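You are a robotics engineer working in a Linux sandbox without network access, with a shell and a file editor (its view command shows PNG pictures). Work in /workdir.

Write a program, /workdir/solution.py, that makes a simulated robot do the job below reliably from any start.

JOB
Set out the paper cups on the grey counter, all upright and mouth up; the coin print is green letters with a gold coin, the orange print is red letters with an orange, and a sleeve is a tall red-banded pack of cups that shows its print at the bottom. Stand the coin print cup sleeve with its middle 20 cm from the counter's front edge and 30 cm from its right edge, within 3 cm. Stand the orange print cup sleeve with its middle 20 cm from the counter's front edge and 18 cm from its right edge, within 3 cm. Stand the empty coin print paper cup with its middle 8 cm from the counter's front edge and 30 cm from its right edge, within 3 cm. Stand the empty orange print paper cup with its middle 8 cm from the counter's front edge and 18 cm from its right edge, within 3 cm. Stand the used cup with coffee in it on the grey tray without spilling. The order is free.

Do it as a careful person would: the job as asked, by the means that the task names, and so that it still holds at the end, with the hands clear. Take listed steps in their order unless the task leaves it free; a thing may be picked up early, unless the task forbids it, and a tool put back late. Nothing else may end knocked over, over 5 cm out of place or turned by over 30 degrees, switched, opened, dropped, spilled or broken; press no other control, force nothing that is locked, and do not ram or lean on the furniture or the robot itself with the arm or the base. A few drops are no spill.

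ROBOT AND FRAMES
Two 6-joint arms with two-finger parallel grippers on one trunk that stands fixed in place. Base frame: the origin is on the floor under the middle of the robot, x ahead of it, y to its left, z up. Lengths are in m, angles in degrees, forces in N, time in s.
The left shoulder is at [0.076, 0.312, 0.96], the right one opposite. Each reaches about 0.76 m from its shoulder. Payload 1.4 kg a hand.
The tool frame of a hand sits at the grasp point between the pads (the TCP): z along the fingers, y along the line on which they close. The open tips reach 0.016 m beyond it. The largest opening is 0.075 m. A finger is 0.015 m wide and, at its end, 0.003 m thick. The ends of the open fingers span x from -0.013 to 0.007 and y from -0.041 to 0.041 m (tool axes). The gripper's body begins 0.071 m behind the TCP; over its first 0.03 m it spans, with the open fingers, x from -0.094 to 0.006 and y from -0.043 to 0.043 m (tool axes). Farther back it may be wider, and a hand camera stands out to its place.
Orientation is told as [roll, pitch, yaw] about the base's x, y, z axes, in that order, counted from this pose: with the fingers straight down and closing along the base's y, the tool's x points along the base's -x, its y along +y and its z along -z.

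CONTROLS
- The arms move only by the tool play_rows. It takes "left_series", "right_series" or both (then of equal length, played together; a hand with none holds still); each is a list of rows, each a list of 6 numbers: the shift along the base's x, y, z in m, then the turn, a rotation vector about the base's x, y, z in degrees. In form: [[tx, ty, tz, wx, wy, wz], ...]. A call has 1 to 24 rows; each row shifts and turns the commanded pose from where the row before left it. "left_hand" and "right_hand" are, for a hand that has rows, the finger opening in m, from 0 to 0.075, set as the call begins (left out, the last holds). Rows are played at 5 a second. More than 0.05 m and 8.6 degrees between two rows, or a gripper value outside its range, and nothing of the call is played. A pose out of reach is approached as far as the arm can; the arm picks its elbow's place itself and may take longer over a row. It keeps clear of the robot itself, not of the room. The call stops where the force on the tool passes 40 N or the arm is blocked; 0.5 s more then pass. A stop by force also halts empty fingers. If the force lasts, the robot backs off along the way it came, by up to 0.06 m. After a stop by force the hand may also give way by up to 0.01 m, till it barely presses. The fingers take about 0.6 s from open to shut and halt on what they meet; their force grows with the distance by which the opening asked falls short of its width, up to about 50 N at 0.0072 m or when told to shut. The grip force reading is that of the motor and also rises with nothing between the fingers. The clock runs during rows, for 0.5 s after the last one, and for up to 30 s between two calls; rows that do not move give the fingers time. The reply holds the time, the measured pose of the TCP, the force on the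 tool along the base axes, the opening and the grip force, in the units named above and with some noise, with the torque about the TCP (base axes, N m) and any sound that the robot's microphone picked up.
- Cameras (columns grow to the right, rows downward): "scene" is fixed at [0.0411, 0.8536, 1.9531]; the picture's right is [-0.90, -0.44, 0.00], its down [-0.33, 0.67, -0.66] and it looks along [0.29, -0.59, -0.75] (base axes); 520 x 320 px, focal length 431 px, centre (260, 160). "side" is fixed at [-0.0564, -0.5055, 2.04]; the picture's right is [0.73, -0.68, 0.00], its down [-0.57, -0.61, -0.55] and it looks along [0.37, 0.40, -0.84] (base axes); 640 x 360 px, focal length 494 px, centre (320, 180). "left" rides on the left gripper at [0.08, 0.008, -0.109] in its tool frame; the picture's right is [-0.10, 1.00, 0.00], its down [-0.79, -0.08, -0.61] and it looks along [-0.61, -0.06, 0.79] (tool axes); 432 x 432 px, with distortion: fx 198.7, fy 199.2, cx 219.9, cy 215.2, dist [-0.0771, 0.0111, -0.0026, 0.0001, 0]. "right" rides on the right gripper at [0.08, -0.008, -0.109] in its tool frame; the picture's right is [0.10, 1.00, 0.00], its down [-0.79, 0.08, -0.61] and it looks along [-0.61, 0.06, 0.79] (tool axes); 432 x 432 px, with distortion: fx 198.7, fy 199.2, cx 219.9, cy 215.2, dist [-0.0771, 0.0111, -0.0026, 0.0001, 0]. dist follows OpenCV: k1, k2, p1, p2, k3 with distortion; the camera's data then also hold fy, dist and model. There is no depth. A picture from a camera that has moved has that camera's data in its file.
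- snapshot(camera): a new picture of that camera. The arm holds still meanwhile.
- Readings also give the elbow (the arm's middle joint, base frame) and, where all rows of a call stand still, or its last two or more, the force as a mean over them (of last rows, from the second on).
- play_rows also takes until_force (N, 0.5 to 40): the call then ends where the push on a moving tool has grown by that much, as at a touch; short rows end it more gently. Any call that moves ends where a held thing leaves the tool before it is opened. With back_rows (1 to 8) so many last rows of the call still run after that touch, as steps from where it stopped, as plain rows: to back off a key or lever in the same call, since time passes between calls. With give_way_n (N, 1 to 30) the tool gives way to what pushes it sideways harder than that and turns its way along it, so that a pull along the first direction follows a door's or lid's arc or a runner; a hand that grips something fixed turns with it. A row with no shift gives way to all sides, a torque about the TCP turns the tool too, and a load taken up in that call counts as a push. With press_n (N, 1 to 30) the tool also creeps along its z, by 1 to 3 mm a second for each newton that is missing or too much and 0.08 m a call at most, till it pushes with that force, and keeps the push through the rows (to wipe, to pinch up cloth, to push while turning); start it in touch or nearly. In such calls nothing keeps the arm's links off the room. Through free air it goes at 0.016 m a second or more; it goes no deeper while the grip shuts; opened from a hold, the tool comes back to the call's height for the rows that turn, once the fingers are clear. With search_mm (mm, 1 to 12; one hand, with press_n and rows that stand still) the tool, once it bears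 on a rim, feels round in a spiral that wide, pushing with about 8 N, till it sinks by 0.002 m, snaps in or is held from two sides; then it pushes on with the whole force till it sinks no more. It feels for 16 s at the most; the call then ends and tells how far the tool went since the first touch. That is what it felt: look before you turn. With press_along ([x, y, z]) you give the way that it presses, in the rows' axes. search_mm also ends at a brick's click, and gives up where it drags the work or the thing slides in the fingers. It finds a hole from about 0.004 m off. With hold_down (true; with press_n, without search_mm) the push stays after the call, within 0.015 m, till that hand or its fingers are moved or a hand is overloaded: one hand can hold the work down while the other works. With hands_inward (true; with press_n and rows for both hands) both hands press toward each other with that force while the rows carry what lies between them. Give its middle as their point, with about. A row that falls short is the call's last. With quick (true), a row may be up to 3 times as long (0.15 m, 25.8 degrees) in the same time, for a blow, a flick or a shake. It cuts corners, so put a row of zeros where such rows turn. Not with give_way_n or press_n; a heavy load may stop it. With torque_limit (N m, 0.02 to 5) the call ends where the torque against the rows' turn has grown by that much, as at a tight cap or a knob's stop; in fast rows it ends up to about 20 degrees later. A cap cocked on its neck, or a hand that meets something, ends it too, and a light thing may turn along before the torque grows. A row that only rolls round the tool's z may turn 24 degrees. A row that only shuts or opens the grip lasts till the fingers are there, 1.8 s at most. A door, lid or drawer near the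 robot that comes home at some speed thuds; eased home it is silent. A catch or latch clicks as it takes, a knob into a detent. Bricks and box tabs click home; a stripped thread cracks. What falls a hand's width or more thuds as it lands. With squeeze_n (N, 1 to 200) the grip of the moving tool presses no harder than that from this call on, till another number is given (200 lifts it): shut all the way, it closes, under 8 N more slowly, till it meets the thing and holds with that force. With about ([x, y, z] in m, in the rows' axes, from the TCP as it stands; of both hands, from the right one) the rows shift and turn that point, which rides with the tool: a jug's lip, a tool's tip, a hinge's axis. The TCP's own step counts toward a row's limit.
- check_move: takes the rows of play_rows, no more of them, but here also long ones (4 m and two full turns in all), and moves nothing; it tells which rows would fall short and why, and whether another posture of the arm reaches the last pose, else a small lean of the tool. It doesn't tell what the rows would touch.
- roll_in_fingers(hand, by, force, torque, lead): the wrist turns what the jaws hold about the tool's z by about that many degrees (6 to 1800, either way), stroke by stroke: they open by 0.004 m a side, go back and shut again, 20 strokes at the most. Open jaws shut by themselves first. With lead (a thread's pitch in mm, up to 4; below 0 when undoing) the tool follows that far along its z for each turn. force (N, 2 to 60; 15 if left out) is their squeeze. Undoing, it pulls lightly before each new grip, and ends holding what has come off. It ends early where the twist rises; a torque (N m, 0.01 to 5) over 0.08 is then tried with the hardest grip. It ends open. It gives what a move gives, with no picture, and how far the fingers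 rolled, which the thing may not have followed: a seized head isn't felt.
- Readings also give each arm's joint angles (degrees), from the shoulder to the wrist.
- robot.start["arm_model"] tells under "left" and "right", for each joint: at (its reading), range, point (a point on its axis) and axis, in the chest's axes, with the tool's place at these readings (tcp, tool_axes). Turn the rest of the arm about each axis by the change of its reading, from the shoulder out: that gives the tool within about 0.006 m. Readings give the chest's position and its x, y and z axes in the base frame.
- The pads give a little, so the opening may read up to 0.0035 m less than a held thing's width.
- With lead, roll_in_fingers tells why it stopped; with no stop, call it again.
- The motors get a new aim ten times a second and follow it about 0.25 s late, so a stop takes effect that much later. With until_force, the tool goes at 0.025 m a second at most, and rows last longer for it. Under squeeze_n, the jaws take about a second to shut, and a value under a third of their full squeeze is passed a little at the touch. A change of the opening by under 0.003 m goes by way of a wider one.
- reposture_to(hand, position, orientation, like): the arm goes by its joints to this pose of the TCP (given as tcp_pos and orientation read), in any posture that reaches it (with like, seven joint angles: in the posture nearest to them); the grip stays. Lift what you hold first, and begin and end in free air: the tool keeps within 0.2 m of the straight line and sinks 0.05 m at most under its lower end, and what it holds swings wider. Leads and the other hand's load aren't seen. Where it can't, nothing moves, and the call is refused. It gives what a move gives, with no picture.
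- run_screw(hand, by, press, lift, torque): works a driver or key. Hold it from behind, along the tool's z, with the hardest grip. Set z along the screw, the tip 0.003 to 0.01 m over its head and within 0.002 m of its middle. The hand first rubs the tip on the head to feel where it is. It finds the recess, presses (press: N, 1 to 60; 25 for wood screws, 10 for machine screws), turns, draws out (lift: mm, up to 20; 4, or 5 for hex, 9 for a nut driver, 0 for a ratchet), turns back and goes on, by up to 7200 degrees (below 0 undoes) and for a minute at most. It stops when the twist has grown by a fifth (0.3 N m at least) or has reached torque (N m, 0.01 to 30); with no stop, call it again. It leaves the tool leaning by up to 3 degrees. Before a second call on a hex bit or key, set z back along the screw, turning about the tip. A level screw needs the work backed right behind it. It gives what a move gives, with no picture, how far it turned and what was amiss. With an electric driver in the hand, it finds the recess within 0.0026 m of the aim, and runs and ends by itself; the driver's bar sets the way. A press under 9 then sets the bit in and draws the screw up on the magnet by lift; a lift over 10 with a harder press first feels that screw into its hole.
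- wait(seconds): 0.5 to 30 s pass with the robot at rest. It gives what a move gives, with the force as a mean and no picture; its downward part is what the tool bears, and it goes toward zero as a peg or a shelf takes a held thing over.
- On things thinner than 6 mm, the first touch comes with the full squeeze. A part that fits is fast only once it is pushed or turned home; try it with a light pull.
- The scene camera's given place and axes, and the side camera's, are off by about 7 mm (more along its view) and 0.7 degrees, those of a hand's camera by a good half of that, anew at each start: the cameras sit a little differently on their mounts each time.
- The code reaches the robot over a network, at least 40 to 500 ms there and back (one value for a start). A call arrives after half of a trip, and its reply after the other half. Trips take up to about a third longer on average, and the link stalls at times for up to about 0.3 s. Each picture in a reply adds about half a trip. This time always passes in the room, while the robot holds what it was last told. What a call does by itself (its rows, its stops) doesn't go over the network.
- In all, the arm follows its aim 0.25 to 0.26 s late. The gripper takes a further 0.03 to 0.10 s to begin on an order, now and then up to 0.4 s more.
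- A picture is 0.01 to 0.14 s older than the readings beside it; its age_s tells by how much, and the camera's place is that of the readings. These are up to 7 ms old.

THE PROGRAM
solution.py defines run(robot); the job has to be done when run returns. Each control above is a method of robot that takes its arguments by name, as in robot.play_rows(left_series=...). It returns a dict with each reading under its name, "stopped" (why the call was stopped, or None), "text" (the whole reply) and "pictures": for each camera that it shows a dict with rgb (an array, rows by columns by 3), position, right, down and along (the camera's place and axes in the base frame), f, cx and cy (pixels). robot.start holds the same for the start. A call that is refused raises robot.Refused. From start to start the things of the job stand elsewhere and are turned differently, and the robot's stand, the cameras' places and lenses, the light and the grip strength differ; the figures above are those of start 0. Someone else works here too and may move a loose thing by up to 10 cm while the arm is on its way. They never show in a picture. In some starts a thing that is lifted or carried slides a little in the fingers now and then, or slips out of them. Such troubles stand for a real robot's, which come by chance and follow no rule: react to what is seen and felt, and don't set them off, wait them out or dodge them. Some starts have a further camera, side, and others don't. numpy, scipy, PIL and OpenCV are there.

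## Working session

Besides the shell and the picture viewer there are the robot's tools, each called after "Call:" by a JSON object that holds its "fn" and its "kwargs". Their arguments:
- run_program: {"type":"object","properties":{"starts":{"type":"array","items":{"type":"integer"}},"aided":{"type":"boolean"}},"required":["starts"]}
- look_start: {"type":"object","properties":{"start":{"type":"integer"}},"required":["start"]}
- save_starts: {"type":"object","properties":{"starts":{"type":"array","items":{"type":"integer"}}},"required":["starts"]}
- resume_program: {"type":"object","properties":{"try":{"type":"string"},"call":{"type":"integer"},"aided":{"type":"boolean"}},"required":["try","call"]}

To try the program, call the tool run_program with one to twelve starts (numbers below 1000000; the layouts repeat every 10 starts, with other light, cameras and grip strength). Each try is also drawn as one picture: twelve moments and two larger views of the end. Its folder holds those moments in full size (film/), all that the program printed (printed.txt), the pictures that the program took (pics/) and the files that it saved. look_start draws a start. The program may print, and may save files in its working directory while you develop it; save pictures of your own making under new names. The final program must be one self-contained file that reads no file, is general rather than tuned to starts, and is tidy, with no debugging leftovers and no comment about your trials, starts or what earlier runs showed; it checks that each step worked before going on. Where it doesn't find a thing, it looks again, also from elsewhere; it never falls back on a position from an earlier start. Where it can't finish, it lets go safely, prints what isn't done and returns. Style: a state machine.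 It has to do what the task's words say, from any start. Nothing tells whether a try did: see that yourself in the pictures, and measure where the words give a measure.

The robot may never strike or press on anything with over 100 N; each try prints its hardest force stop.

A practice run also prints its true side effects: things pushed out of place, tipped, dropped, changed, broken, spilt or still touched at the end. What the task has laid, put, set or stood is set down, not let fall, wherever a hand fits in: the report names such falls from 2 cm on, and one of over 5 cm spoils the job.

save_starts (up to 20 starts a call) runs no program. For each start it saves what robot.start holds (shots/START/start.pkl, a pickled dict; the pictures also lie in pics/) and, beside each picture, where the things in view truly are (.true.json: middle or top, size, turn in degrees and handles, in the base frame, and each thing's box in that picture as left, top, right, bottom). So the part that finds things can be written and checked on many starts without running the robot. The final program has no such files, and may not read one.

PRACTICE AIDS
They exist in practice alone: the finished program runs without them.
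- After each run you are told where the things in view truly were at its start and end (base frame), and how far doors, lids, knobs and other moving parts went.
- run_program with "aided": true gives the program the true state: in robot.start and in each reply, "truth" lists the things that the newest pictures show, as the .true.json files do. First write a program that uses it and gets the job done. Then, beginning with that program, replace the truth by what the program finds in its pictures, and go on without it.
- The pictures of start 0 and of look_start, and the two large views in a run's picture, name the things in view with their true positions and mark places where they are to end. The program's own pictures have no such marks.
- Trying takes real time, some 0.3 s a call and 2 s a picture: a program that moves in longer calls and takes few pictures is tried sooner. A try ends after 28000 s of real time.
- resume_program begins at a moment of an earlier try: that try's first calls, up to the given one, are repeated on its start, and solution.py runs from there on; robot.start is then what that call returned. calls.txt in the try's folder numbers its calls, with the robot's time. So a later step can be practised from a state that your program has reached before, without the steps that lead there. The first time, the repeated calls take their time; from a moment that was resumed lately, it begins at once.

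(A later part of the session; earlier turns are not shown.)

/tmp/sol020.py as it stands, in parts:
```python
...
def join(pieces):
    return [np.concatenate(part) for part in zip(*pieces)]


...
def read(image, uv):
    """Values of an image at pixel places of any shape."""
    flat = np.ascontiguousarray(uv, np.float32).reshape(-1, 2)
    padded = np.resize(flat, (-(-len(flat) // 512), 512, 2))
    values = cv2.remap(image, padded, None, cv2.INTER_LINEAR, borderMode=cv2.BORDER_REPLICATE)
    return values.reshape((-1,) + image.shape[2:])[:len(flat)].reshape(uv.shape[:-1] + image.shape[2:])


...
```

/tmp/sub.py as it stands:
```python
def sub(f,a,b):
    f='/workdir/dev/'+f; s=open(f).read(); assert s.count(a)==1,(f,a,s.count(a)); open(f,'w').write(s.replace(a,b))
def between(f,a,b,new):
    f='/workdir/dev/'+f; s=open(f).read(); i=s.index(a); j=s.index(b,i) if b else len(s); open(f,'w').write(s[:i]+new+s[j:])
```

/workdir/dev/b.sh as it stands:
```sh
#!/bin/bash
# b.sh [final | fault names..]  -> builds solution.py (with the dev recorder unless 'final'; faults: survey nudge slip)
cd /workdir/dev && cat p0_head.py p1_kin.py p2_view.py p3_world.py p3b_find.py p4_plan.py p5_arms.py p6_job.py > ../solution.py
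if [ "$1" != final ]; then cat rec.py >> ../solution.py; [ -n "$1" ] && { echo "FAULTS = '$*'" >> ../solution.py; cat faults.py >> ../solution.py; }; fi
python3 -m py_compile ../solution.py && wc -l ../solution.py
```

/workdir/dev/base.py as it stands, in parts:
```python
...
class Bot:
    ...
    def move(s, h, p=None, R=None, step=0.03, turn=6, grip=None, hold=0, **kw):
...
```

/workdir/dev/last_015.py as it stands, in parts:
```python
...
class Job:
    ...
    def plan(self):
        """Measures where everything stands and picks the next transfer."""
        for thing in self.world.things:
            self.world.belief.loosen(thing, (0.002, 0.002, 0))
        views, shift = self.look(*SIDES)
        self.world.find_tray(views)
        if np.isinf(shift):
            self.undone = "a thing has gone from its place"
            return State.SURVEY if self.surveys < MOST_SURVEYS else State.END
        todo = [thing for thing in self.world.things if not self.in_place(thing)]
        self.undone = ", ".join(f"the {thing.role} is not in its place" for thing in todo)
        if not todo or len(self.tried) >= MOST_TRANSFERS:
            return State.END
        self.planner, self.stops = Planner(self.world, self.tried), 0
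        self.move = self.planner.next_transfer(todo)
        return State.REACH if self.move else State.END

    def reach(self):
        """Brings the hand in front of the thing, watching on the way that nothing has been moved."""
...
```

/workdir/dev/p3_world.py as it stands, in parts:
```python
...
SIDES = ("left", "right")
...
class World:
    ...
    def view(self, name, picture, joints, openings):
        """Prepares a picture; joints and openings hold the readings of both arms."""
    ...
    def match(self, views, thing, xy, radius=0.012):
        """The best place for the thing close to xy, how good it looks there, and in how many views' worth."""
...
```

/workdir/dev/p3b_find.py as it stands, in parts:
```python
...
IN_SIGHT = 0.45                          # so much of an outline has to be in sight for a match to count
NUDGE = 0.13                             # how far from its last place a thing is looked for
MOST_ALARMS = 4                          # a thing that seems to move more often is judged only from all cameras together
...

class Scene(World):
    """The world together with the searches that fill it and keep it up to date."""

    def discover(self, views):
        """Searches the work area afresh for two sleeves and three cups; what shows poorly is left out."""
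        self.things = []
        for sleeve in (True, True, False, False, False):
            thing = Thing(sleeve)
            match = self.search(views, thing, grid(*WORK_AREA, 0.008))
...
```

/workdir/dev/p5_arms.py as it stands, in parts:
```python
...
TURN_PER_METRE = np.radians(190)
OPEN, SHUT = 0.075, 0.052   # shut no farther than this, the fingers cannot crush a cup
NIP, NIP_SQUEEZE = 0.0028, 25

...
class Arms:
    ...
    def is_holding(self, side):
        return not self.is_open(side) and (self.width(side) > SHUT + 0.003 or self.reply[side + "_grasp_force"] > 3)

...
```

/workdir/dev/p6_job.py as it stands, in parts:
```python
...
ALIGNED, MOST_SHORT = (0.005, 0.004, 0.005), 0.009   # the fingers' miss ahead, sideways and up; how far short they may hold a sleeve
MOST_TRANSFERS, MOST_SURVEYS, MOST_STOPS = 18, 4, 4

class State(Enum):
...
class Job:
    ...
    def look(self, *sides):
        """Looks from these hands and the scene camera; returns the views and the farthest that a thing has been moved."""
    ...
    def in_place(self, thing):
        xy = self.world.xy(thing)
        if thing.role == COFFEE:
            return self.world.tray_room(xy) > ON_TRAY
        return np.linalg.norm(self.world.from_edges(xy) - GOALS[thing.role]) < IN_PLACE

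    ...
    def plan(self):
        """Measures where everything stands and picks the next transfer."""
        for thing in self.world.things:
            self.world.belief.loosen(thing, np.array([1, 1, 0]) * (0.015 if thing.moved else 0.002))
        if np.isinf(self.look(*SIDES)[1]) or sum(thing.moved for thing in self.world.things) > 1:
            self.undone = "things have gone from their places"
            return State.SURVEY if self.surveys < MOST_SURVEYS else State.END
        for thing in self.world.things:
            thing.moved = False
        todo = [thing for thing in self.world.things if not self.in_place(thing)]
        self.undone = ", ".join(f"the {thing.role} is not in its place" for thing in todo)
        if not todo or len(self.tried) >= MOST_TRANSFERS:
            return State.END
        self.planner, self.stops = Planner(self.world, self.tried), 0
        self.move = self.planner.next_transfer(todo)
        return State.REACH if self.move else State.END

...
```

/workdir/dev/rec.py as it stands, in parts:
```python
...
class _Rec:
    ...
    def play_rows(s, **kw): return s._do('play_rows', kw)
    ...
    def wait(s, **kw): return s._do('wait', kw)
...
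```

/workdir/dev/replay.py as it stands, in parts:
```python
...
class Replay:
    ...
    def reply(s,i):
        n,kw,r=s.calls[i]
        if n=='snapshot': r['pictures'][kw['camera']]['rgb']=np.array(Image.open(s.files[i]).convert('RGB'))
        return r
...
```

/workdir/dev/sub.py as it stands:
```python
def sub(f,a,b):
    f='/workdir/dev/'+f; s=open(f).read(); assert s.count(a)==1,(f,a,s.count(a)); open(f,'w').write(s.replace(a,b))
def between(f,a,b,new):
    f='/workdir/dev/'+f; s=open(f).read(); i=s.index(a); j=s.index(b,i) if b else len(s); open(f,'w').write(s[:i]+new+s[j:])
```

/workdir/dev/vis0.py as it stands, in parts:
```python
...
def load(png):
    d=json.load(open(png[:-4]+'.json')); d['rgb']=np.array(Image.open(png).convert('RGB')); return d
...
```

View /workdir/runs/027_start64/film.png

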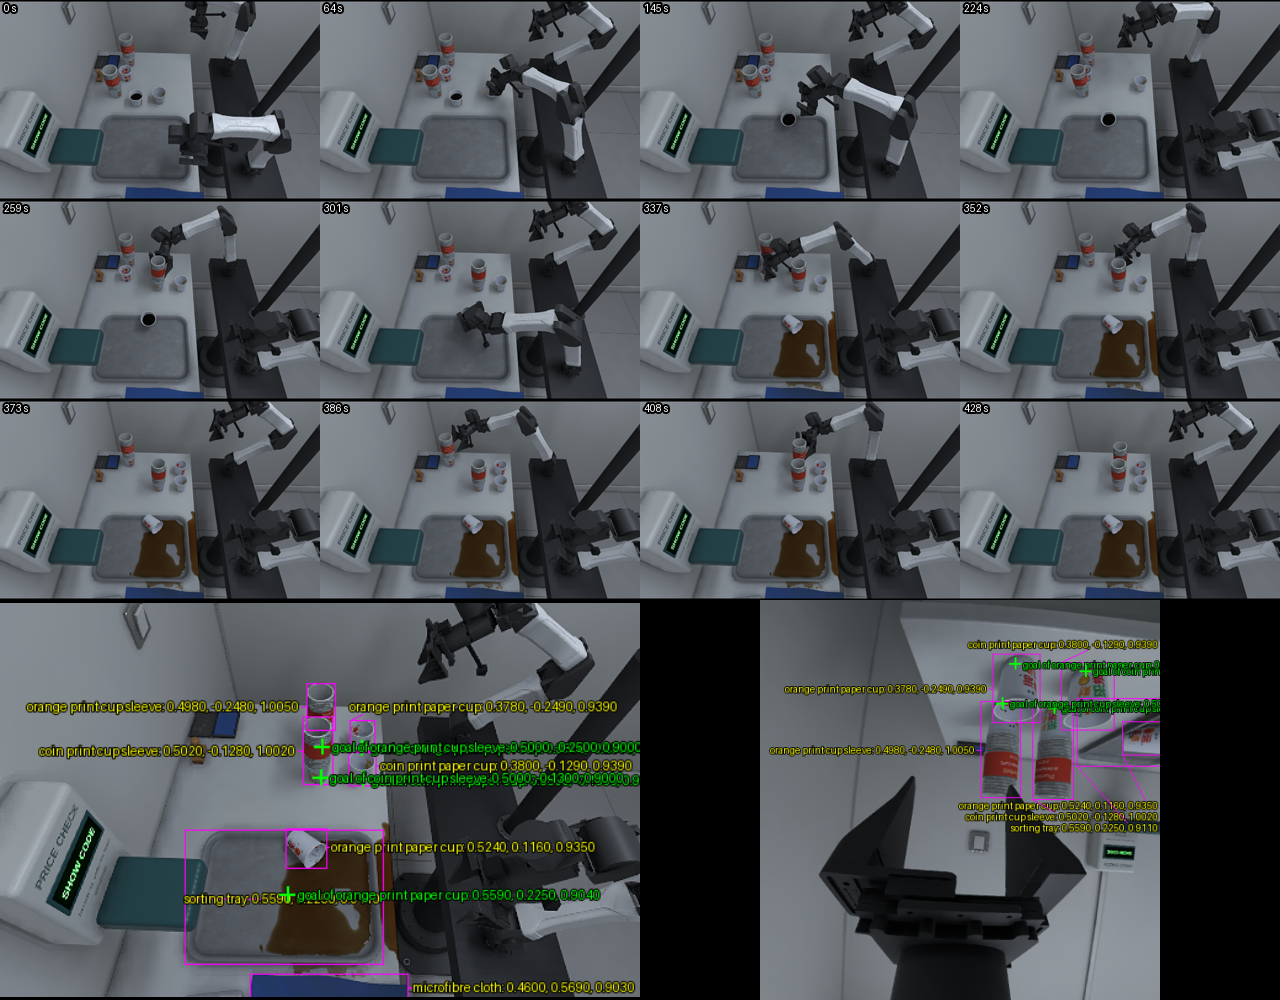

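```bash
cd /workdir && cat > dev/upstat.py <<'E'
import sys,re,numpy as np
rows=[]
for d in sys.argv[1:]:
    try: L=open(d+'/log.txt').read().split('\n')
    except: continue
    looks=[]
    for i,l in enumerate(L):
        if '== -> PLAN' in l: looks=[]; inplan=True
        elif 'look #' in l: looks.append(l)
        m=re.match(r'\s+(\w+) (cup|sleeve) +\[.*tilt (\d+)',l)
        if m and len(looks)==3:
            k=m[1][0]+m[2][0]; s=[(float(a),float(b)) for x in looks for a,b in re.findall(k+r':([\d.]+)/([\d.]+)',x)]
            if s: s=np.array(s); rows.append(((s[:,0]*s[:,1]).sum()/s[:,0].sum(), s[:,0].sum(), int(m[3]), k, d[5:], i, s[s[:,0]>0.4,1].max(initial=0)))
rows.sort()
print(len(rows))
for r in rows[:45]: print('%.2f sight %.2f tilt %d %s %s %d max %.2f'%r)
E
python3 dev/upstat.py runs/019* runs/02[0167]*
```

```text
1230
0.47 sight 3.00 tilt 22 uc 027_start64 166 max 0.50
0.47 sight 3.00 tilt 1 oc 027_start65 1022 max 0.57
0.48 sight 3.00 tilt 1 oc 027_start65 1154 max 0.56
0.49 sight 3.00 tilt 1 oc 027_start65 1089 max 0.57
0.50 sight 3.00 tilt 1 oc 027_start65 1212 max 0.58
0.51 sight 3.00 tilt 1 oc 027_start65 638 max 0.59
0.56 sight 3.00 tilt 1 oc 027_start65 884 max 0.64
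0.56 sight 3.00 tilt 22 uc 027_start64 213 max 0.73
0.58 sight 3.00 tilt 22 uc 027_start64 431 max 0.77
0.59 sight 3.00 tilt 22 uc 027_start64 321 max 0.78
0.59 sight 2.50 tilt 83 uc 027_start64 507 max 0.64
0.59 sight 2.50 tilt 83 uc 027_start64 601 max 0.68
0.60 sight 2.50 tilt 83 uc 027_start64 686 max 0.68
0.61 sight 3.00 tilt 1 oc 027_start65 957 max 0.67
0.62 sight 3.00 tilt 1 oc 027_start65 520 max 0.66
0.62 sight 3.00 tilt 1 oc 027_start65 339 max 0.68
0.62 sight 3.00 tilt 1 oc 027_start65 768 max 0.68
0.63 sight 3.00 tilt 1 oc 027_start65 819 max 0.73
0.63 sight 3.00 tilt 1 oc 027_start65 571 max 0.68
0.64 sight 3.00 tilt 1 oc 027_start65 469 max 0.68
0.64 sight 3.00 tilt 1 oc 027_start65 703 max 0.68
0.65 sight 3.00 tilt 1 oc 027_start65 404 max 0.74
0.68 sight 2.95 tilt 0 oc 019_start49 167 max 0.76
0.68 sight 2.89 tilt 0 cs 026_start61 214 max 0.70
0.68 sight 2.73 tilt 0 cs 026_start61 112 max 0.71
0.69 sight 3.00 tilt 0 oc 026_start58 295 max 0.75
0.69 sight 2.85 tilt 0 cs 019_start32 321 max 0.72
0.69 sight 2.36 tilt 0 oc 027_start67 21 max 0.80
0.69 sight 2.60 tilt 0 oc 021_start53 193 max 0.74
0.69 sight 2.58 tilt 0 oc 019_start49 21 max 0.76
0.70 sight 2.74 tilt 0 oc 019_start41 21 max 0.75
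0.70 sight 2.60 tilt 0 oc 020_start43 21 max 0.75
0.70 sight 2.73 tilt 0 oc 026_start57 285 max 0.77
0.70 sight 2.83 tilt 0 cs 020_start40 18 max 0.70
0.70 sight 2.63 tilt 0 oc 026_start58 21 max 0.76
0.70 sight 1.37 tilt 0 os 019_start38 415 max 0.76
0.70 sight 2.94 tilt 0 oc 026_start58 98 max 0.76
0.70 sight 2.94 tilt 0 oc 026_start58 179 max 0.76
0.70 sight 1.70 tilt 0 os 026_start61 478 max 0.74
0.70 sight 2.74 tilt 0 cs 020_start47 20 max 0.73
0.70 sight 2.64 tilt 0 oc 021_start48 124 max 0.83
0.71 sight 2.85 tilt 0 cs 026_start61 18 max 0.74
0.71 sight 2.83 tilt 0 cs 020_start40 125 max 0.73
0.71 sight 2.74 tilt 0 cs 020_start47 111 max 0.74
0.71 sight 2.27 tilt 0 oc 020_start47 23 max 0.83
```

```bash
cd /workdir/dev && python3 - <<'E'
from sub import *
sub('p5_arms.py', "OPEN, SHUT = 0.075, 0.052   # shut no farther than this, the fingers cannot crush a cup\n", "OPEN, SHUT = 0.075, 0.059   # the fingers are never told to shut so far that they could crush a cup\n")
sub('p5_arms.py', 'self.reply[side + "_grasp_force"] > 3)', 'self.reply[side + "_grasp_force"] > 1)')
sub('p6_job.py', "MOST_TRANSFERS, MOST_SURVEYS, MOST_STOPS = 18, 4, 4", "MOST_TRANSFERS, MOST_TRIES, MOST_SURVEYS, MOST_STOPS = 24, 7, 4, 4")
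between('p6_job.py', "        if np.isinf(self.look(*SIDES)[1])", "        self.planner, self.stops = Planner", '''        views, shift = self.look(*SIDES)
        if np.isinf(shift) or sum(thing.moved for thing in self.world.things) > 1:
            self.undone = "things have gone from their places"
            return State.SURVEY if self.surveys < MOST_SURVEYS else State.END
        for thing in self.world.things:
            thing.moved = False
        misplaced = [thing for thing in self.world.things if not self.in_place(thing)]
        faults = [f"the {thing.role} is not in its place" for thing in misplaced]
        faults += [f"the {thing.role} does not look upright" for thing in self.world.things if askew(views, thing)]
        self.undone = ", ".join(faults)
        todo = [thing for thing in misplaced if sum(move.thing is thing for move in self.tried) < MOST_TRIES]
        if not todo or len(self.tried) >= MOST_TRANSFERS:
            return State.END
''')
sub('p3b_find.py', '''class Scene(World):''', '''def askew(views, thing):
    """Whether these fitted views fail to show the outline that the thing has when it stands upright."""
    share, trust = np.transpose([view.support.get(thing, (0, 0)) for view in views])
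    return share @ trust < UPRIGHT * share.sum()


class Scene(World):''')
sub('p3b_find.py', '''NUDGE = 0.13 ''', '''UPRIGHT = 0.63                           # the edges of an upright thing's outline earn more trust than this
NUDGE = 0.13 ''')
E
sed -n '/def plan/,/def reach/p' p6_job.py; ./b.sh
cat > /tmp/exp.py <<'E'
def run(robot):
    def f(w, **k):
        return robot.play_rows(right_series=[[0.0]*6]*7, right_hand=w, **k)
    for sq in (4, 20):
        out = []
        for k in range(6):
            r = f(0.059, squeeze_n=sq); r2 = robot.wait(seconds=0.6)
            out.append('%.1f/%.1f>%.1f/%.1f%s' % (1000*r['right_gripper_width'], r['right_grasp_force'], 1000*r2['right_gripper_width'], r2['right_grasp_force'], '!' * bool(r['stopped'])))
            f(0.075)
        print(sq, *out)
E
cp /tmp/exp.py ../solution.py
```

```text
    def plan(self):
        """Measures where everything stands and picks the next transfer."""
        for thing in self.world.things:
            self.world.belief.loosen(thing, np.array([1, 1, 0]) * (0.015 if thing.moved else 0.002))
        views, shift = self.look(*SIDES)
        if np.isinf(shift) or sum(thing.moved for thing in self.world.things) > 1:
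            self.undone = "things have gone from their places"
            return State.SURVEY if self.surveys < MOST_SURVEYS else State.END
        for thing in self.world.things:
            thing.moved = False
        misplaced = [thing for thing in self.world.things if not self.in_place(thing)]
        faults = [f"the {thing.role} is not in its place" for thing in misplaced]
        faults += [f"the {thing.role} does not look upright" for thing in self.world.things if askew(views, thing)]
        self.undone = ", ".join(faults)
        todo = [thing for thing in misplaced if sum(move.thing is thing for move in self.tried) < MOST_TRIES]
        if not todo or len(self.tried) >= MOST_TRANSFERS:
            return State.END
        self.planner, self.stops = Planner(self.world, self.tried), 0
        self.move = self.planner.next_transfer(todo)
        return State.REACH if self.move else State.END

    def reach(self):
1736 ../solution.py
```

Call:
{"fn": "resume_program", "kwargs": {"try": "027_start65", "call": 3}}

```text
start 65: the program ran to its end; ended at 83 s after 36 calls; force stops 0; side effects: none; picture: runs/030_start65/film.png
truly, at the start (base frame, m): 
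truly, at the end (base frame, m): orange print paper cup middle [0.596, -0.02, 0.939], turned -90.0 degrees; tray top [0.656, 0.21, 0.904], turned 0.0 degrees; orange print paper cup middle [0.669, -0.197, 0.939], turned 119.0 degrees; service counter top [0.43, 0.34, 0.9], turned -90.0 degrees; coin print paper cup middle [0.486, -0.024, 0.939], turned -165.0 degrees; coin print cup sleeve middle [0.709, -0.06, 1.002], turned 17.0 degrees; orange print cup sleeve middle [0.65, -0.303, 1.005], turned 1.0 degrees; microfibre cloth middle [0.46, 0.569, 0.903], its own corners [[0.295, 0.739, 0.903], [0.293, 0.415, 0.904], [0.616, 0.407, 0.903], [0.618, 0.729, 0.905]], 100% lying open
4 58.9/0.1>58.9/0.0 59.8/0.1>59.8/0.1 58.9/0.1>58.9/0.0 58.8/0.1>58.8/0.1 59.6/0.0>59.6/0.1 59.7/0.1>59.7/0.0
20 58.5/0.1>58.5/0.0 58.7/0.1>58.7/0.0 58.7/0.1>58.7/0.0 58.6/0.0>58.6/0.1 59.5/0.1>59.5/0.0 59.5/0.1>59.5/0.0
```

```bash
cd /workdir && dev/b.sh
```

```text
1736 ../solution.py
```

Call:
{"fn": "run_program", "kwargs": {"starts": [70,71,72,73,74,75,76,77]}}

```text
start 70: the program ran to its end; ended at 527 s after 423 calls; force stops 0; side effects: none; picture: runs/031_start70/film.png
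truly, at the start (base frame, m): orange print paper cup middle [0.53, 0.036, 0.939], turned -141.0 degrees; tray top [0.544, 0.326, 0.904], turned 177.0 degrees; orange print paper cup middle [0.63, -0.131, 0.939], turned 176.0 degrees; service counter top [0.48, 0.44, 0.9], turned -90.0 degrees; coin print paper cup middle [0.394, 0.054, 0.939], turned 0.0 degrees; coin print cup sleeve middle [0.658, -0.005, 1.002], turned -82.0 degrees; orange print cup sleeve middle [0.597, -0.25, 1.005], turned -107.0 degrees; sorting tray middle [0.544, 0.326, 0.911], turned 177.0 degrees; microfibre cloth middle [0.51, 0.669, 0.903], its own corners [[0.345, 0.839, 0.903], [0.343, 0.515, 0.904], [0.666, 0.507, 0.903], [0.668, 0.829, 0.905]], 100% lying open; right stock cupboard door middle [0.394, -0.084, 0.51], turned to 0.0 degrees (shut 0.0, open 108.0); ink pad middle [0.76, -0.254, 0.908], turned -90.0 degrees
truly, at the end (base frame, m): orange print paper cup middle [0.545, 0.275, 0.943], turned -117.0 degrees; tray top [0.544, 0.326, 0.904], turned 177.0 degrees; orange print paper cup middle [0.429, -0.15, 0.939], turned 168.0 degrees; service counter top [0.48, 0.44, 0.9], turned -90.0 degrees; coin print paper cup middle [0.392, 0.052, 0.939], turned 4.0 degrees; coin print cup sleeve middle [0.551, -0.031, 1.002], turned -37.0 degrees; orange print cup sleeve middle [0.551, -0.148, 1.005], turned -94.0 degrees; sorting tray middle [0.544, 0.326, 0.911], turned 177.0 degrees
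truly, parts that move: right stock cupboard door turns from 0 (shut) to 108 (open) degrees: 0 at the start, 0 to 0 on the way, 0 at the end; light switch rocker turns from -7 (shut) to 7 (open) degrees: 7 at the start, 7 to 7 on the way, 7 at the end
GRASP was cut short: stopped in row 7 (left hand): the held thing left the tool; the commanded pose is now the measured one
GRASP was cut short: stopped in row 6 (right hand): the held thing left the tool; the commanded pose is now the measured one
GRASP was cut short: stopped in row 7 (left hand): the held thing left the tool; the commanded pose is now the measured one
GRASP was cut short: stopped in row 6 (right hand): the held thing left the tool; the commanded pose is now the measured one
SET_DOWN was cut short: stopped in row 3 (right hand): the held thing left the tool; the commanded pose is now the measured one
GRASP was cut short: stopped in row 7 (left hand): the held thing left the tool; the commanded pose is now the measured one
GRASP was cut short: stopped in row 7 (right hand): the held thing left the tool; the commanded pose is now the measured one
GRASP was cut short: stopped in row 7 (left hand): the held thing left the tool; the commanded pose is now the measured one
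Not done: the coin cup is not in its place.

start 71: the program ran to its end; ended at 248 s after 223 calls; force stops 0; side effects: none; picture: runs/031_start71/film.png
truly, at the start (base frame, m): orange print paper cup middle [0.512, 0.03, 0.939], turned -90.0 degrees; tray top [0.689, 0.255, 0.904], turned -4.0 degrees; orange print paper cup middle [0.583, -0.111, 0.939], turned -131.0 degrees; service counter top [0.48, 0.39, 0.9], turned -90.0 degrees; coin print paper cup middle [0.397, 0.037, 0.939], turned 163.0 degrees; coin print cup sleeve middle [0.631, 0.013, 1.002], turned -154.0 degrees; orange print cup sleeve middle [0.579, -0.27, 1.005], turned -43.0 degrees; microfibre cloth middle [0.51, 0.619, 0.903], its own corners [[0.345, 0.789, 0.903], [0.343, 0.465, 0.904], [0.666, 0.457, 0.903], [0.668, 0.779, 0.905]], 100% lying open; sorting tray middle [0.689, 0.255, 0.911], turned -4.0 degrees; left stock cupboard door middle [0.394, 0.314, 0.51], turned to 0.0 degrees (shut 0.0, open 108.0); ink pad middle [0.732, -0.27, 0.908], turned -90.0 degrees; right stock cupboard door middle [0.394, -0.134, 0.51], turned to 0.0 degrees (shut 0.0, open 108.0)
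truly, at the end (base frame, m): orange print paper cup middle [0.596, 0.206, 0.943], turned -78.0 degrees; tray top [0.689, 0.255, 0.904], turned -4.0 degrees; orange print paper cup middle [0.431, -0.198, 0.939], turned -131.0 degrees; service counter top [0.48, 0.39, 0.9], turned -90.0 degrees; coin print paper cup middle [0.432, -0.082, 0.939], turned 163.0 degrees; coin print cup sleeve middle [0.554, -0.079, 1.002], turned 154.0 degrees; orange print cup sleeve middle [0.55, -0.198, 1.005], turned -35.0 degrees
truly, parts that move: left stock cupboard door turns from 0 (shut) to 108 (open) degrees: 0 at the start, 0 to 0 on the way, 0 at the end; right stock cupboard door turns from 0 (shut) to 108 (open) degrees: 0 at the start, 0 to 0 on the way, 0 at the end; light switch rocker turns from -7 (shut) to 7 (open) degrees: 7 at the start, 7 to 7 on the way, 7 at the end
All five things stand in their places.

start 72: the program ran to its end; ended at 317 s after 238 calls; force stops 0; side effects: none; picture: runs/031_start72/film.png
truly, at the start (base frame, m): orange print paper cup middle [0.569, -0.037, 0.939], turned -158.0 degrees; tray top [0.631, 0.211, 0.904], turned -6.0 degrees; orange print paper cup middle [0.673, -0.208, 0.939], turned 176.0 degrees; service counter top [0.48, 0.34, 0.9], turned -90.0 degrees; coin print paper cup middle [0.465, -0.02, 0.939], turned -90.0 degrees; coin print cup sleeve middle [0.697, -0.074, 1.002], turned 39.0 degrees; orange print cup sleeve middle [0.647, -0.319, 1.005], turned -105.0 degrees; sorting tray middle [0.631, 0.211, 0.911], turned -6.0 degrees; microfibre cloth middle [0.51, 0.569, 0.903], its own corners [[0.345, 0.739, 0.903], [0.343, 0.415, 0.904], [0.666, 0.407, 0.903], [0.668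, 0.729, 0.905]], 100% lying open; left stock cupboard door middle [0.394, 0.264, 0.51], turned to 0.0 degrees (shut 0.0, open 108.0); right stock cupboard door middle [0.394, -0.184, 0.51], turned to 0.0 degrees (shut 0.0, open 108.0)
truly, at the end (base frame, m): orange print paper cup middle [0.529, 0.178, 0.943], turned -135.0 degrees; tray top [0.631, 0.211, 0.904], turned -6.0 degrees; orange print paper cup middle [0.43, -0.249, 0.939], turned -140.0 degrees; service counter top [0.48, 0.34, 0.9], turned -90.0 degrees; coin print paper cup middle [0.429, -0.125, 0.939], turned -87.0 degrees; coin print cup sleeve middle [0.546, -0.126, 1.002], turned 11.0 degrees; orange print cup sleeve middle [0.549, -0.246, 1.005], turned -88.0 degrees; microfibre cloth middle [0.51, 0.569, 0.903], its own corners [[0.345, 0.739, 0.903], [0.343, 0.415, 0.904], [0.666, 0.407, 0.903], [0.668, 0.729, 0.905]], 100% lying open
truly, parts that move: left stock cupboard door turns from 0 (shut) to 108 (open) degrees: 0 at the start, 0 to 0 on the way, 0 at the end; right stock cupboard door turns from 0 (shut) to 108 (open) degrees: 0 at the start, 0 to 0 on the way, 0 at the end; light switch rocker turns from -7 (shut) to 7 (open) degrees: 7 at the start, 7 to 7 on the way, 7 at the end
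CARRY was cut short: stopped in row 4 (right hand): the held thing left the tool; the commanded pose is now the measured one
All five things stand in their places.

start 73: the program ran to its end; ended at 297 s after 232 calls; force stops 0; side effects: none; picture: runs/031_start73/film.png
truly, at the start (base frame, m): orange print paper cup middle [0.561, 0.013, 0.939], turned -156.0 degrees; tray top [0.677, 0.27, 0.904], turned -176.0 degrees; orange print paper cup middle [0.673, -0.105, 0.939], turned 96.0 degrees; service counter top [0.48, 0.39, 0.9], turned -90.0 degrees; coin print paper cup middle [0.448, 0.008, 0.939], turned 82.0 degrees; coin print cup sleeve middle [0.699, -0.01, 1.002], turned -90.0 degrees; orange print cup sleeve middle [0.647, -0.248, 1.005], turned -105.0 degrees; sorting tray middle [0.677, 0.27, 0.911], turned -176.0 degrees; microfibre cloth middle [0.51, 0.619, 0.903], its own corners [[0.345, 0.789, 0.903], [0.343, 0.465, 0.904], [0.666, 0.457, 0.903], [0.668, 0.779, 0.905]], 100% lying open; left stock cupboard door middle [0.394, 0.314, 0.51], turned to 0.0 degrees (shut 0.0, open 108.0); right stock cupboard door middle [0.394, -0.134, 0.51], turned to 0.0 degrees (shut 0.0, open 108.0)
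truly, at the end (base frame, m): orange print paper cup middle [0.584, 0.217, 0.943], turned -149.0 degrees; tray top [0.677, 0.27, 0.904], turned -176.0 degrees; orange print paper cup middle [0.431, -0.197, 0.939], turned 118.0 degrees; service counter top [0.48, 0.39, 0.9], turned -90.0 degrees; coin print paper cup middle [0.433, -0.08, 0.939], turned 84.0 degrees; coin print cup sleeve middle [0.552, -0.074, 1.002], turned -50.0 degrees; orange print cup sleeve middle [0.549, -0.201, 1.005], turned -94.0 degrees
truly, parts that move: left stock cupboard door turns from 0 (shut) to 108 (open) degrees: 0 at the start, 0 to 0 on the way, 0 at the end; right stock cupboard door turns from 0 (shut) to 108 (open) degrees: 0 at the start, 0 to 0 on the way, 0 at the end; light switch rocker turns from -7 (shut) to 7 (open) degrees: 7 at the start, 7 to 7 on the way, 7 at the end
All five things stand in their places.

start 74: the program ran to its end; ended at 499 s after 341 calls; force stops 0; side effects: none; picture: runs/031_start74/film.png
truly, at the start (base frame, m): 
truly, at the end (base frame, m): orange print paper cup middle [0.558, 0.18, 0.943], turned -120.0 degrees; tray top [0.559, 0.225, 0.904], turned 2.0 degrees; orange print paper cup middle [0.383, -0.246, 0.939], turned -117.0 degrees; service counter top [0.43, 0.34, 0.9], turned -90.0 degrees; coin print paper cup middle [0.383, -0.129, 0.939], turned 112.0 degrees; coin print cup sleeve middle [0.501, -0.126, 1.002], turned -65.0 degrees; orange print cup sleeve middle [0.5, -0.249, 1.005], turned -128.0 degrees; sorting tray middle [0.559, 0.225, 0.911], turned 2.0 degrees; microfibre cloth middle [0.46, 0.569, 0.903], its own corners [[0.295, 0.739, 0.903], [0.293, 0.415,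 0.904], [0.616, 0.407, 0.903], [0.618, 0.729, 0.905]], 100% lying open
truly, parts that move: right stock cupboard door turns from 0 (shut) to 108 (open) degrees: 0 at the start, 0 to 0 on the way, 0 at the end; light switch rocker turns from -7 (shut) to 7 (open) degrees: 7 at the start, 7 to 7 on the way, 7 at the end
GRASP was cut short: stopped in row 7 (left hand): the held thing left the tool; the commanded pose is now the measured one
GRASP was cut short: stopped in row 7 (right hand): the held thing left the tool; the commanded pose is now the measured one
GRASP was cut short: stopped in row 7 (right hand): the held thing left the tool; the commanded pose is now the measured one
All five things stand in their places.

start 75: the program ran to its end; ended at 350 s after 234 calls; force stops 0; side effects: none; picture: runs/031_start75/film.png
truly, at the start (base frame, m): 
truly, at the end (base frame, m): orange print paper cup middle [0.609, 0.165, 0.943], turned -135.0 degrees; tray top [0.656, 0.21, 0.904], turned 0.0 degrees; orange print paper cup middle [0.379, -0.249, 0.939], turned 156.0 degrees; service counter top [0.43, 0.34, 0.9], turned -90.0 degrees; coin print paper cup middle [0.381, -0.13, 0.939], turned -166.0 degrees; coin print cup sleeve middle [0.503, -0.124, 1.002], turned 73.0 degrees; orange print cup sleeve middle [0.501, -0.248, 1.005], turned 15.0 degrees; microfibre cloth middle [0.46, 0.569, 0.903], its own corners [[0.295, 0.739, 0.903], [0.293, 0.415, 0.904], [0.616, 0.407, 0.903], [0.618, 0.729, 0.905]], 100% lying open
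truly, parts that move: right stock cupboard door turns from 0 (shut) to 108 (open) degrees: 0 at the start, 0 to 0 on the way, 0 at the end; light switch rocker turns from -7 (shut) to 7 (open) degrees: 7 at the start, 7 to 7 on the way, 7 at the end
All five things stand in their places.

start 76: the program ran to its end; ended at 378 s after 345 calls; force stops 0; side effects: none; picture: runs/031_start76/film.png
truly, at the start (base frame, m): orange print paper cup middle [0.591, 0.28, 0.939], turned -90.0 degrees; tray top [0.603, 0.529, 0.904], turned 2.0 degrees; orange print paper cup middle [0.703, 0.093, 0.939], turned -169.0 degrees; service counter top [0.43, 0.64, 0.9], turned -90.0 degrees; coin print paper cup middle [0.477, 0.264, 0.939], turned -96.0 degrees; coin print cup sleeve middle [0.714, 0.229, 1.002], turned 165.0 degrees; orange print cup sleeve middle [0.675, -0.059, 1.005], turned -6.0 degrees; sorting tray middle [0.603, 0.529, 0.911], turned 2.0 degrees
truly, at the end (base frame, m): orange print paper cup middle [0.519, 0.474, 0.943], turned -68.0 degrees; tray top [0.603, 0.529, 0.904], turned 2.0 degrees; orange print paper cup middle [0.382, 0.051, 0.939], turned 160.0 degrees; service counter top [0.43, 0.64, 0.9], turned -90.0 degrees; coin print paper cup middle [0.381, 0.17, 0.939], turned -106.0 degrees; coin print cup sleeve middle [0.503, 0.169, 1.002], turned 143.0 degrees; orange print cup sleeve middle [0.499, 0.05, 1.005], turned 21.0 degrees
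truly, parts that move: light switch rocker turns from -7 (shut) to 7 (open) degrees: 7 at the start, 7 to 7 on the way, 7 at the end; right stock cupboard door turns from 0 (shut) to 108 (open) degrees: 0 at the start, 0 to 0 on the way, 0 at the end
GRASP was cut short: stopped in row 7 (left hand): the held thing left the tool; the commanded pose is now the measured one
GRASP was cut short: stopped in row 7 (left hand): the held thing left the tool; the commanded pose is now the measured one
GRASP was cut short: stopped in row 7 (left hand): the held thing left the tool; the commanded pose is now the measured one
All five things stand in their places.

start 77: the program ran to its end; ended at 520 s after 426 calls; force stops 0; side effects: none; picture: runs/031_start77/film.png
truly, at the start (base frame, m): orange print paper cup middle [0.604, -0.02, 0.939], turned -90.0 degrees; tray top [0.61, 0.221, 0.904], turned 180.0 degrees; orange print paper cup middle [0.686, -0.166, 0.939], turned -103.0 degrees; service counter top [0.43, 0.34, 0.9], turned -90.0 degrees; coin print paper cup middle [0.452, -0.018, 0.939], turned 77.0 degrees; coin print cup sleeve middle [0.705, -0.063, 1.002], turned 15.0 degrees; orange print cup sleeve middle [0.658, -0.3, 1.005], turned -148.0 degrees; microfibre cloth middle [0.46, 0.569, 0.903], its own corners [[0.295, 0.739, 0.903], [0.293, 0.415, 0.904], [0.616, 0.407, 0.903], [0.618, 0.729, 0.905]], 100% lying open
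truly, at the end (base frame, m): orange print paper cup middle [0.516, 0.182, 0.943], turned -72.0 degrees; tray top [0.61, 0.221, 0.904], turned 180.0 degrees; orange print paper cup middle [0.382, -0.248, 0.939], turned -85.0 degrees; service counter top [0.43, 0.34, 0.9], turned -90.0 degrees; coin print paper cup middle [0.377, -0.131, 0.939], turned 77.0 degrees; coin print cup sleeve middle [0.494, -0.13, 1.002], turned -27.0 degrees; orange print cup sleeve middle [0.498, -0.244, 1.005], turned -131.0 degrees; microfibre cloth middle [0.46, 0.569, 0.903], its own corners [[0.295, 0.739, 0.903], [0.293, 0.415, 0.904], [0.616, 0.407, 0.903], [0.618, 0.729, 0.905]], 100% lying open
truly, parts that move: right stock cupboard door turns from 0 (shut) to 108 (open) degrees: 0 at the start, 0 to 0 on the way, 0 at the end; light switch rocker turns from -7 (shut) to 7 (open) degrees: 7 at the start, 7 to 7 on the way, 7 at the end
GRASP was cut short: stopped in row 7 (left hand): the held thing left the tool; the commanded pose is now the measured one
GRASP was cut short: stopped in row 7 (left hand): the held thing left the tool; the commanded pose is now the measured one
All five things stand in their places.
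```

```bash
cd /workdir && cat > dev/stops.py <<'E'
import pickle,sys
for d in sys.argv[1:]:
    st,calls=pickle.load(open(d+'/rec.pkl','rb')); print(d)
    for i,(n,kw,r) in enumerate(calls):
        s=[s for s in ('left','right') if kw.get(s+'_hand')==0.059]
        if (s and kw.get('squeeze_n',0)<10) or r.get('stopped'):
            s=s[0] if s else [s for s in ('left','right') if s+'_series' in kw][0]
            nxt=[(m,x) for m,k,x in calls[i:i+8] if m!='snapshot'][:4]
            print('  #%d'%(i+1),s[0],'close' if s+'_hand' in kw else 'MOVE','STOP' if r['stopped'] else '    ',' '.join('%s %.1f/%.1f z%.1f'%(m[0],1000*x[s+'_gripper_width'],x[s+'_grasp_force'],1000*(x[s+'_tcp_pos'][2]-calls[i][2][s+'_tcp_pos'][2])) for m,x in nxt))
E
python3 dev/stops.py runs/031_start7*; grep MOVE runs/031_start70/log.txt
```

```text
runs/031_start70
  #38 r close      p 59.5/3.8 z0.0 p 59.5/3.6 z11.1 p 59.5/4.0 z18.2 p 59.5/3.8 z23.7
  #120 l close      p 59.5/3.0 z0.0 p 59.5/3.1 z33.8 p 59.5/3.5 z30.4 p 59.5/3.5 z32.9
  #208 l close STOP p 59.4/0.9 z0.0 w 59.0/1.9 z0.0 p 59.0/1.7 z11.3 p 59.0/1.2 z-0.5
  #241 r close STOP p 59.7/1.0 z0.0 w 59.1/1.6 z-0.1 p 59.1/1.4 z7.6 p 59.1/2.3 z-2.0
  #274 l close STOP p 59.9/2.4 z0.0 w 59.3/1.7 z0.0 p 59.3/1.8 z10.7 p 59.3/1.2 z-0.5
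  #307 r close STOP p 59.4/0.4 z0.0 w 57.8/8.0 z0.1 p 59.2/1.4 z0.5 p 59.2/2.3 z8.7
  #311 r MOVE STOP p 59.2/1.4 z0.0 p 59.2/2.3 z8.2 p 59.2/2.0 z-1.6 p 59.2/1.8 z-2.2
  #342 l close STOP p 58.8/1.8 z0.0 w 58.8/1.8 z-0.1 p 58.8/1.9 z8.3 p 58.8/2.0 z-0.2
  #375 r close STOP p 59.1/2.5 z0.0 w 59.1/2.3 z0.0 p 59.1/2.3 z10.3 p 59.1/2.7 z-0.3
  #408 l close STOP p 59.4/2.0 z0.0 w 59.4/1.5 z0.0 p 59.4/1.5 z8.0 p 59.4/1.5 z-0.6
runs/031_start71
  #38 r close      p 59.2/3.8 z0.0 p 59.3/3.6 z17.8 p 59.3/2.8 z15.6 p 59.3/3.2 z16.3
  #159 l close      p 59.4/3.4 z0.0 p 59.4/3.7 z16.7 p 59.4/3.8 z19.3 p 59.4/3.4 z18.3
  #198 l close      p 59.2/3.5 z0.0 p 59.2/3.3 z29.9 p 59.2/3.6 z34.0 p 59.2/3.0 z40.1
runs/031_start72
  #38 r close      p 59.5/2.9 z0.0 p 59.5/3.0 z17.0 p 59.5/3.2 z17.4 p 59.5/3.3 z17.1
  #45 r MOVE STOP p 59.5/3.3 z0.0 w 59.5/3.1 z0.0 p 59.5/2.7 z-5.8 p 59.5/3.6 z-19.5
  #78 l close      p 59.9/2.3 z0.0 p 59.9/3.0 z27.9 p 59.6/2.7 z40.8 p 59.6/3.3 z32.3
  #121 r close      p 62.1/3.0 z0.0 p 62.2/2.6 z16.5 p 62.2/2.9 z18.2 p 62.2/2.3 z15.6
runs/031_start73
  #38 r close      p 59.3/2.8 z0.0 p 59.7/3.7 z15.9 p 59.7/3.5 z15.7 p 59.7/3.7 z17.6
  #77 l close      p 59.9/4.3 z0.0 p 59.7/3.1 z32.7 p 59.7/3.2 z35.6 p 59.7/3.4 z31.5
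  #121 r close      p 60.7/3.1 z0.0 p 60.7/3.2 z15.3 p 60.7/2.7 z19.4 p 60.7/2.7 z17.5
runs/031_start74
  #38 l close STOP p 59.0/3.4 z0.0 w 59.0/3.2 z-0.2 p 59.0/3.3 z8.3 p 59.0/2.6 z0.2
  #72 r close STOP p 59.5/3.6 z0.0 w 59.5/3.2 z0.0 p 59.5/3.4 z8.7 p 59.5/3.7 z-0.1
  #106 r close STOP p 59.1/3.5 z0.0 w 59.1/3.1 z-0.1 p 59.1/3.8 z12.8 p 59.1/3.2 z-1.0
  #139 r close      p 59.3/3.0 z0.0 p 59.4/3.0 z16.8 p 59.4/3.6 z18.9 p 59.4/3.2 z17.2
  #178 l close      p 59.9/3.6 z0.0 p 59.5/3.8 z27.6 p 59.6/4.1 z39.0 p 59.6/3.5 z30.9
  #221 r close      p 59.6/3.8 z0.0 p 59.6/3.6 z16.5 p 59.6/3.5 z19.2 p 59.6/3.7 z19.8
runs/031_start75
  #38 r close      p 59.5/3.3 z0.0 p 59.5/3.1 z15.6 p 59.5/3.5 z20.4 p 59.5/3.0 z20.9
  #77 l close      p 60.0/3.7 z0.0 p 59.7/3.2 z27.2 p 59.7/3.8 z37.3 p 59.7/3.7 z36.4
  #120 r close      p 62.2/2.9 z0.0 p 62.2/2.8 z14.2 p 62.2/2.8 z16.3 p 62.2/2.3 z13.9
runs/031_start76
  #38 l close      p 61.5/2.6 z0.0 p 61.5/2.8 z16.8 p 61.5/2.8 z18.2 p 61.5/2.4 z17.2
  #179 l close STOP p 62.3/0.0 z0.0 w 59.0/3.3 z0.0 p 59.0/2.9 z9.5 p 59.0/3.4 z-0.3
  #212 l close STOP p 59.2/3.7 z0.0 w 59.2/3.2 z0.0 p 59.0/2.9 z7.8 p 59.0/2.6 z-0.8
  #246 l close      p 59.3/4.0 z0.0 p 59.3/4.0 z15.9 p 59.3/3.4 z15.8 p 59.3/4.2 z18.0
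  #285 l close STOP p 59.0/4.2 z0.0 w 59.0/3.8 z0.0 p 59.0/3.2 z7.8 p 59.0/3.6 z9.7
  #319 l close      p 59.2/3.8 z0.0 p 59.2/3.5 z32.1 p 59.2/3.4 z36.2 p 59.2/3.1 z35.2
runs/031_start77
  #49 r close      p 59.3/3.0 z0.0 p 59.4/3.5 z17.3 p 59.4/3.7 z18.7 p 59.3/3.6 z18.3
  #88 l close STOP p 59.0/3.0 z0.0 w 59.0/2.9 z0.0 p 59.0/2.9 z1.9 p 59.0/3.3 z9.4
  #126 l close STOP p 59.2/3.7 z0.0 w 59.2/3.0 z-0.2 p 59.2/2.9 z3.7 p 59.2/3.6 z12.9
  #160 l close      p 60.6/2.6 z0.0 p 60.6/3.3 z32.1 p 60.6/2.5 z37.1 p 60.6/2.5 z32.8
  #253 l close      p 59.9/2.6 z0.0 p 59.9/2.9 z29.7 p 59.9/2.8 z40.3 p 59.9/3.4 z33.4
  #300 r close      p 59.3/3.7 z0.0 p 59.3/3.7 z9.7 p 59.3/2.9 z18.3 p 59.3/3.4 z24.2
   MOVE orange cup right dip 32 head [-22.5 -30. ] to [ 0.433 -0.153] n 14 cost 10.4
   MOVE orange sleeve right dip 8 head [52.5 67.5] to [ 0.553 -0.151] n 7 cost 13.0
   MOVE used cup left dip 45 head [-75.  -52.5] to [0.548 0.275] n 16 cost 8.2
   MOVE coin sleeve left dip 13 head [-30.    7.5] to [ 0.553 -0.033] n 11 cost 6.9
   MOVE coin cup left dip 45 head [-30. -30.] to [ 0.432 -0.034] n 6 cost 1.9
   MOVE coin cup right dip 45 head [ -7.5 -22.5] to [ 0.432 -0.034] n 6 cost 2.3
   MOVE coin cup left dip 45 head [ -7.5 -30. ] to [ 0.432 -0.034] n 6 cost 2.4
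   MOVE coin cup right dip 45 head [ 15.  -22.5] to [ 0.432 -0.034] n 6 cost 2.8
   MOVE coin cup left dip 45 head [ 15.  -22.5] to [ 0.432 -0.033] n 6 cost 2.8
   MOVE coin cup right dip 45 head [37.5  0. ] to [ 0.432 -0.034] n 6 cost 3.2
   MOVE coin cup left dip 45 head [-52.5 -37.5] to [ 0.432 -0.034] n 6 cost 3.1
```

```bash
cd /workdir; cat > solution.py <<'E'
def run(robot):
    def f(w, n=7, **k):
        return robot.play_rows(left_series=[[0.0]*6]*n, left_hand=w, **k)
    def fmt(r): return '%.1f/%.1f%s%s' % (1000*r['left_gripper_width'], r['left_grasp_force'], '!' * bool(r['stopped']), r.get('heard') or '')
    for sq, ws, n in [(4,(.066,.0625,.059),6),(3,(.066,.0625,.059),5),(3,(.059,),6),(3,(.045,),5),(4,(.059,),5),(4,(.066,.0625,.059),3)]:
        print(sq, ws)
        for k in range(n):
            out = [fmt(f(w, squeeze_n=sq)) for w in ws] + ['>', fmt(robot.wait(seconds=1.0))]
            print('   ', *out)
            f(0.075)
E
```

```text
(no output)
```

Call:
{"fn": "resume_program", "kwargs": {"try": "031_start70", "call": 207}}

```text
start 70: the program ran to its end; ended at 506 s after 118 calls; force stops 0; side effects: cup broken; picture: runs/032_start70/film.png
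truly, at the start (base frame, m): orange print paper cup middle [0.53, 0.036, 0.939], turned -141.0 degrees; tray top [0.544, 0.326, 0.904], turned 177.0 degrees; orange print paper cup middle [0.63, -0.131, 0.939], turned 176.0 degrees; service counter top [0.48, 0.44, 0.9], turned -90.0 degrees; coin print paper cup middle [0.394, 0.054, 0.939], turned 0.0 degrees; coin print cup sleeve middle [0.658, -0.005, 1.002], turned -82.0 degrees; orange print cup sleeve middle [0.597, -0.25, 1.005], turned -107.0 degrees; sorting tray middle [0.544, 0.326, 0.911], turned 177.0 degrees; microfibre cloth middle [0.51, 0.669, 0.903], its own corners [[0.345, 0.839, 0.903], [0.343, 0.515, 0.904], [0.666, 0.507, 0.903], [0.668, 0.829, 0.905]], 100% lying open; right stock cupboard door middle [0.394, -0.084, 0.51], turned to 0.0 degrees (shut 0.0, open 108.0); ink pad middle [0.76, -0.254, 0.908], turned -90.0 degrees
truly, at the end (base frame, m): orange print paper cup middle [0.545, 0.275, 0.943], turned -117.0 degrees; tray top [0.544, 0.326, 0.904], turned 177.0 degrees; orange print paper cup middle [0.429, -0.15, 0.939], turned 168.0 degrees; service counter top [0.48, 0.44, 0.9], turned -90.0 degrees; coin print paper cup middle [0.399, 0.05, 0.939], turned 2.0 degrees; coin print cup sleeve middle [0.551, -0.031, 1.002], turned -37.0 degrees; orange print cup sleeve middle [0.551, -0.148, 1.005], turned -94.0 degrees; sorting tray middle [0.544, 0.326, 0.911], turned 177.0 degrees; rubber stamp middle [0.78, -0.124, 0.939], turned -90.0 degrees
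truly, parts that move: right stock cupboard door turns from 0 (shut) to 108 (open) degrees: 0 at the start, 0 to 0 on the way, 0 at the end; light switch rocker turns from -7 (shut) to 7 (open) degrees: 7 at the start, 7 to 7 on the way, 7 at the end
4 (0.066, 0.0625, 0.059)
    66.2/1.3 64.4/11.4! 59.0/1.7! > 58.9/1.2
    66.2/0.1 62.9/0.1! 59.2/1.7! > 59.2/1.5
    65.7/0.1 61.9/0.9! 59.7/6.5 > 59.1/2.2
    66.2/0.1 62.2/0.8! 59.7/2.0 > 59.7/1.9
    65.7/0.1 61.9/0.7! 58.9/10.9crack > 59.3/1.5
    66.0/0.1 62.0/0.2! 62.5/0.0! > 62.0/10.5
3 (0.066, 0.0625, 0.059)
    66.2/0.1 62.0/0.5! 59.1/1.2! > 59.0/1.5
    66.2/0.0 63.0/0.1! 59.2/1.3 > 59.2/1.8
    66.2/0.0 62.0/0.5! 59.2/1.4! > 59.3/1.1
    66.1/0.0 62.3/0.6! 62.4/0.0! > 59.2/1.3
    66.2/0.0 62.8/0.0! 61.6/5.9! > 58.9/1.7
3 (0.059,)
    59.7/1.5 > 59.7/1.2
    59.5/0.1! > 64.9/0.1
    62.6/0.1! > 59.0/1.4
    59.4/1.8 > 59.4/2.0
    58.7/1.5! > 58.7/1.5
    58.4/2.1! > 58.4/2.0
3 (0.045,)
    54.6/3.4 > 54.6/4.0
    54.5/3.8 > 54.5/4.1
    58.3/2.0 > 58.3/1.8
    55.1/3.4 > 55.0/4.0
    55.3/3.2 > 55.3/3.2
4 (0.059,)
    59.1/0.2! > 62.8/8.6
    59.2/1.7 > 59.2/1.4
    59.3/0.9! > 61.3/5.0
    59.4/0.7! > 58.8/1.6
    59.4/0.0! > 59.9/11.0
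4 (0.066, 0.0625, 0.059)
    65.7/0.0 61.9/1.5! 59.9/1.5 > 59.9/1.9
    66.1/0.1 63.0/0.0! 59.6/0.9! > 61.7/1.7
    66.0/0.1 62.1/0.2! 63.7/0.0! > 59.8/14.6
```

```bash
cd /workdir; cat > /tmp/cyc.py <<'E'
SIDE='left'
def run(robot):
    def f(w, n=7, **k):
        return robot.play_rows(**{SIDE+'_series':[[0.0]*6]*n, SIDE+'_hand':w}, **k)
    def wf(r): return 1000*r[SIDE+'_gripper_width'], r[SIDE+'_grasp_force']
    for sq, w, n in PLAN:
        out = []
        for k in range(n):
            r = f(w, squeeze_n=sq); r2 = robot.wait(seconds=1.5); r3 = f(0.075, 3)
            s = '%.1f/%.1f' % wf(r2)
            if abs(wf(r)[0] - wf(r2)[0]) > 0.5 or wf(r)[1] > wf(r2)[1] + 2: s = '(%.1f/%.0f)' % wf(r) + s
            out.append(s + '!' * bool(r['stopped']) + ''.join(x.get('heard') or '' for x in (r, r2, r3)))
        print(sq, w, *out)
E
(cat /tmp/cyc.py; echo "PLAN=[(2,.045,14),(2,0.0,10),(3,.045,16),(3,0.0,12),(4,.045,14)]") > solution.py
```

```text
(no output)
```

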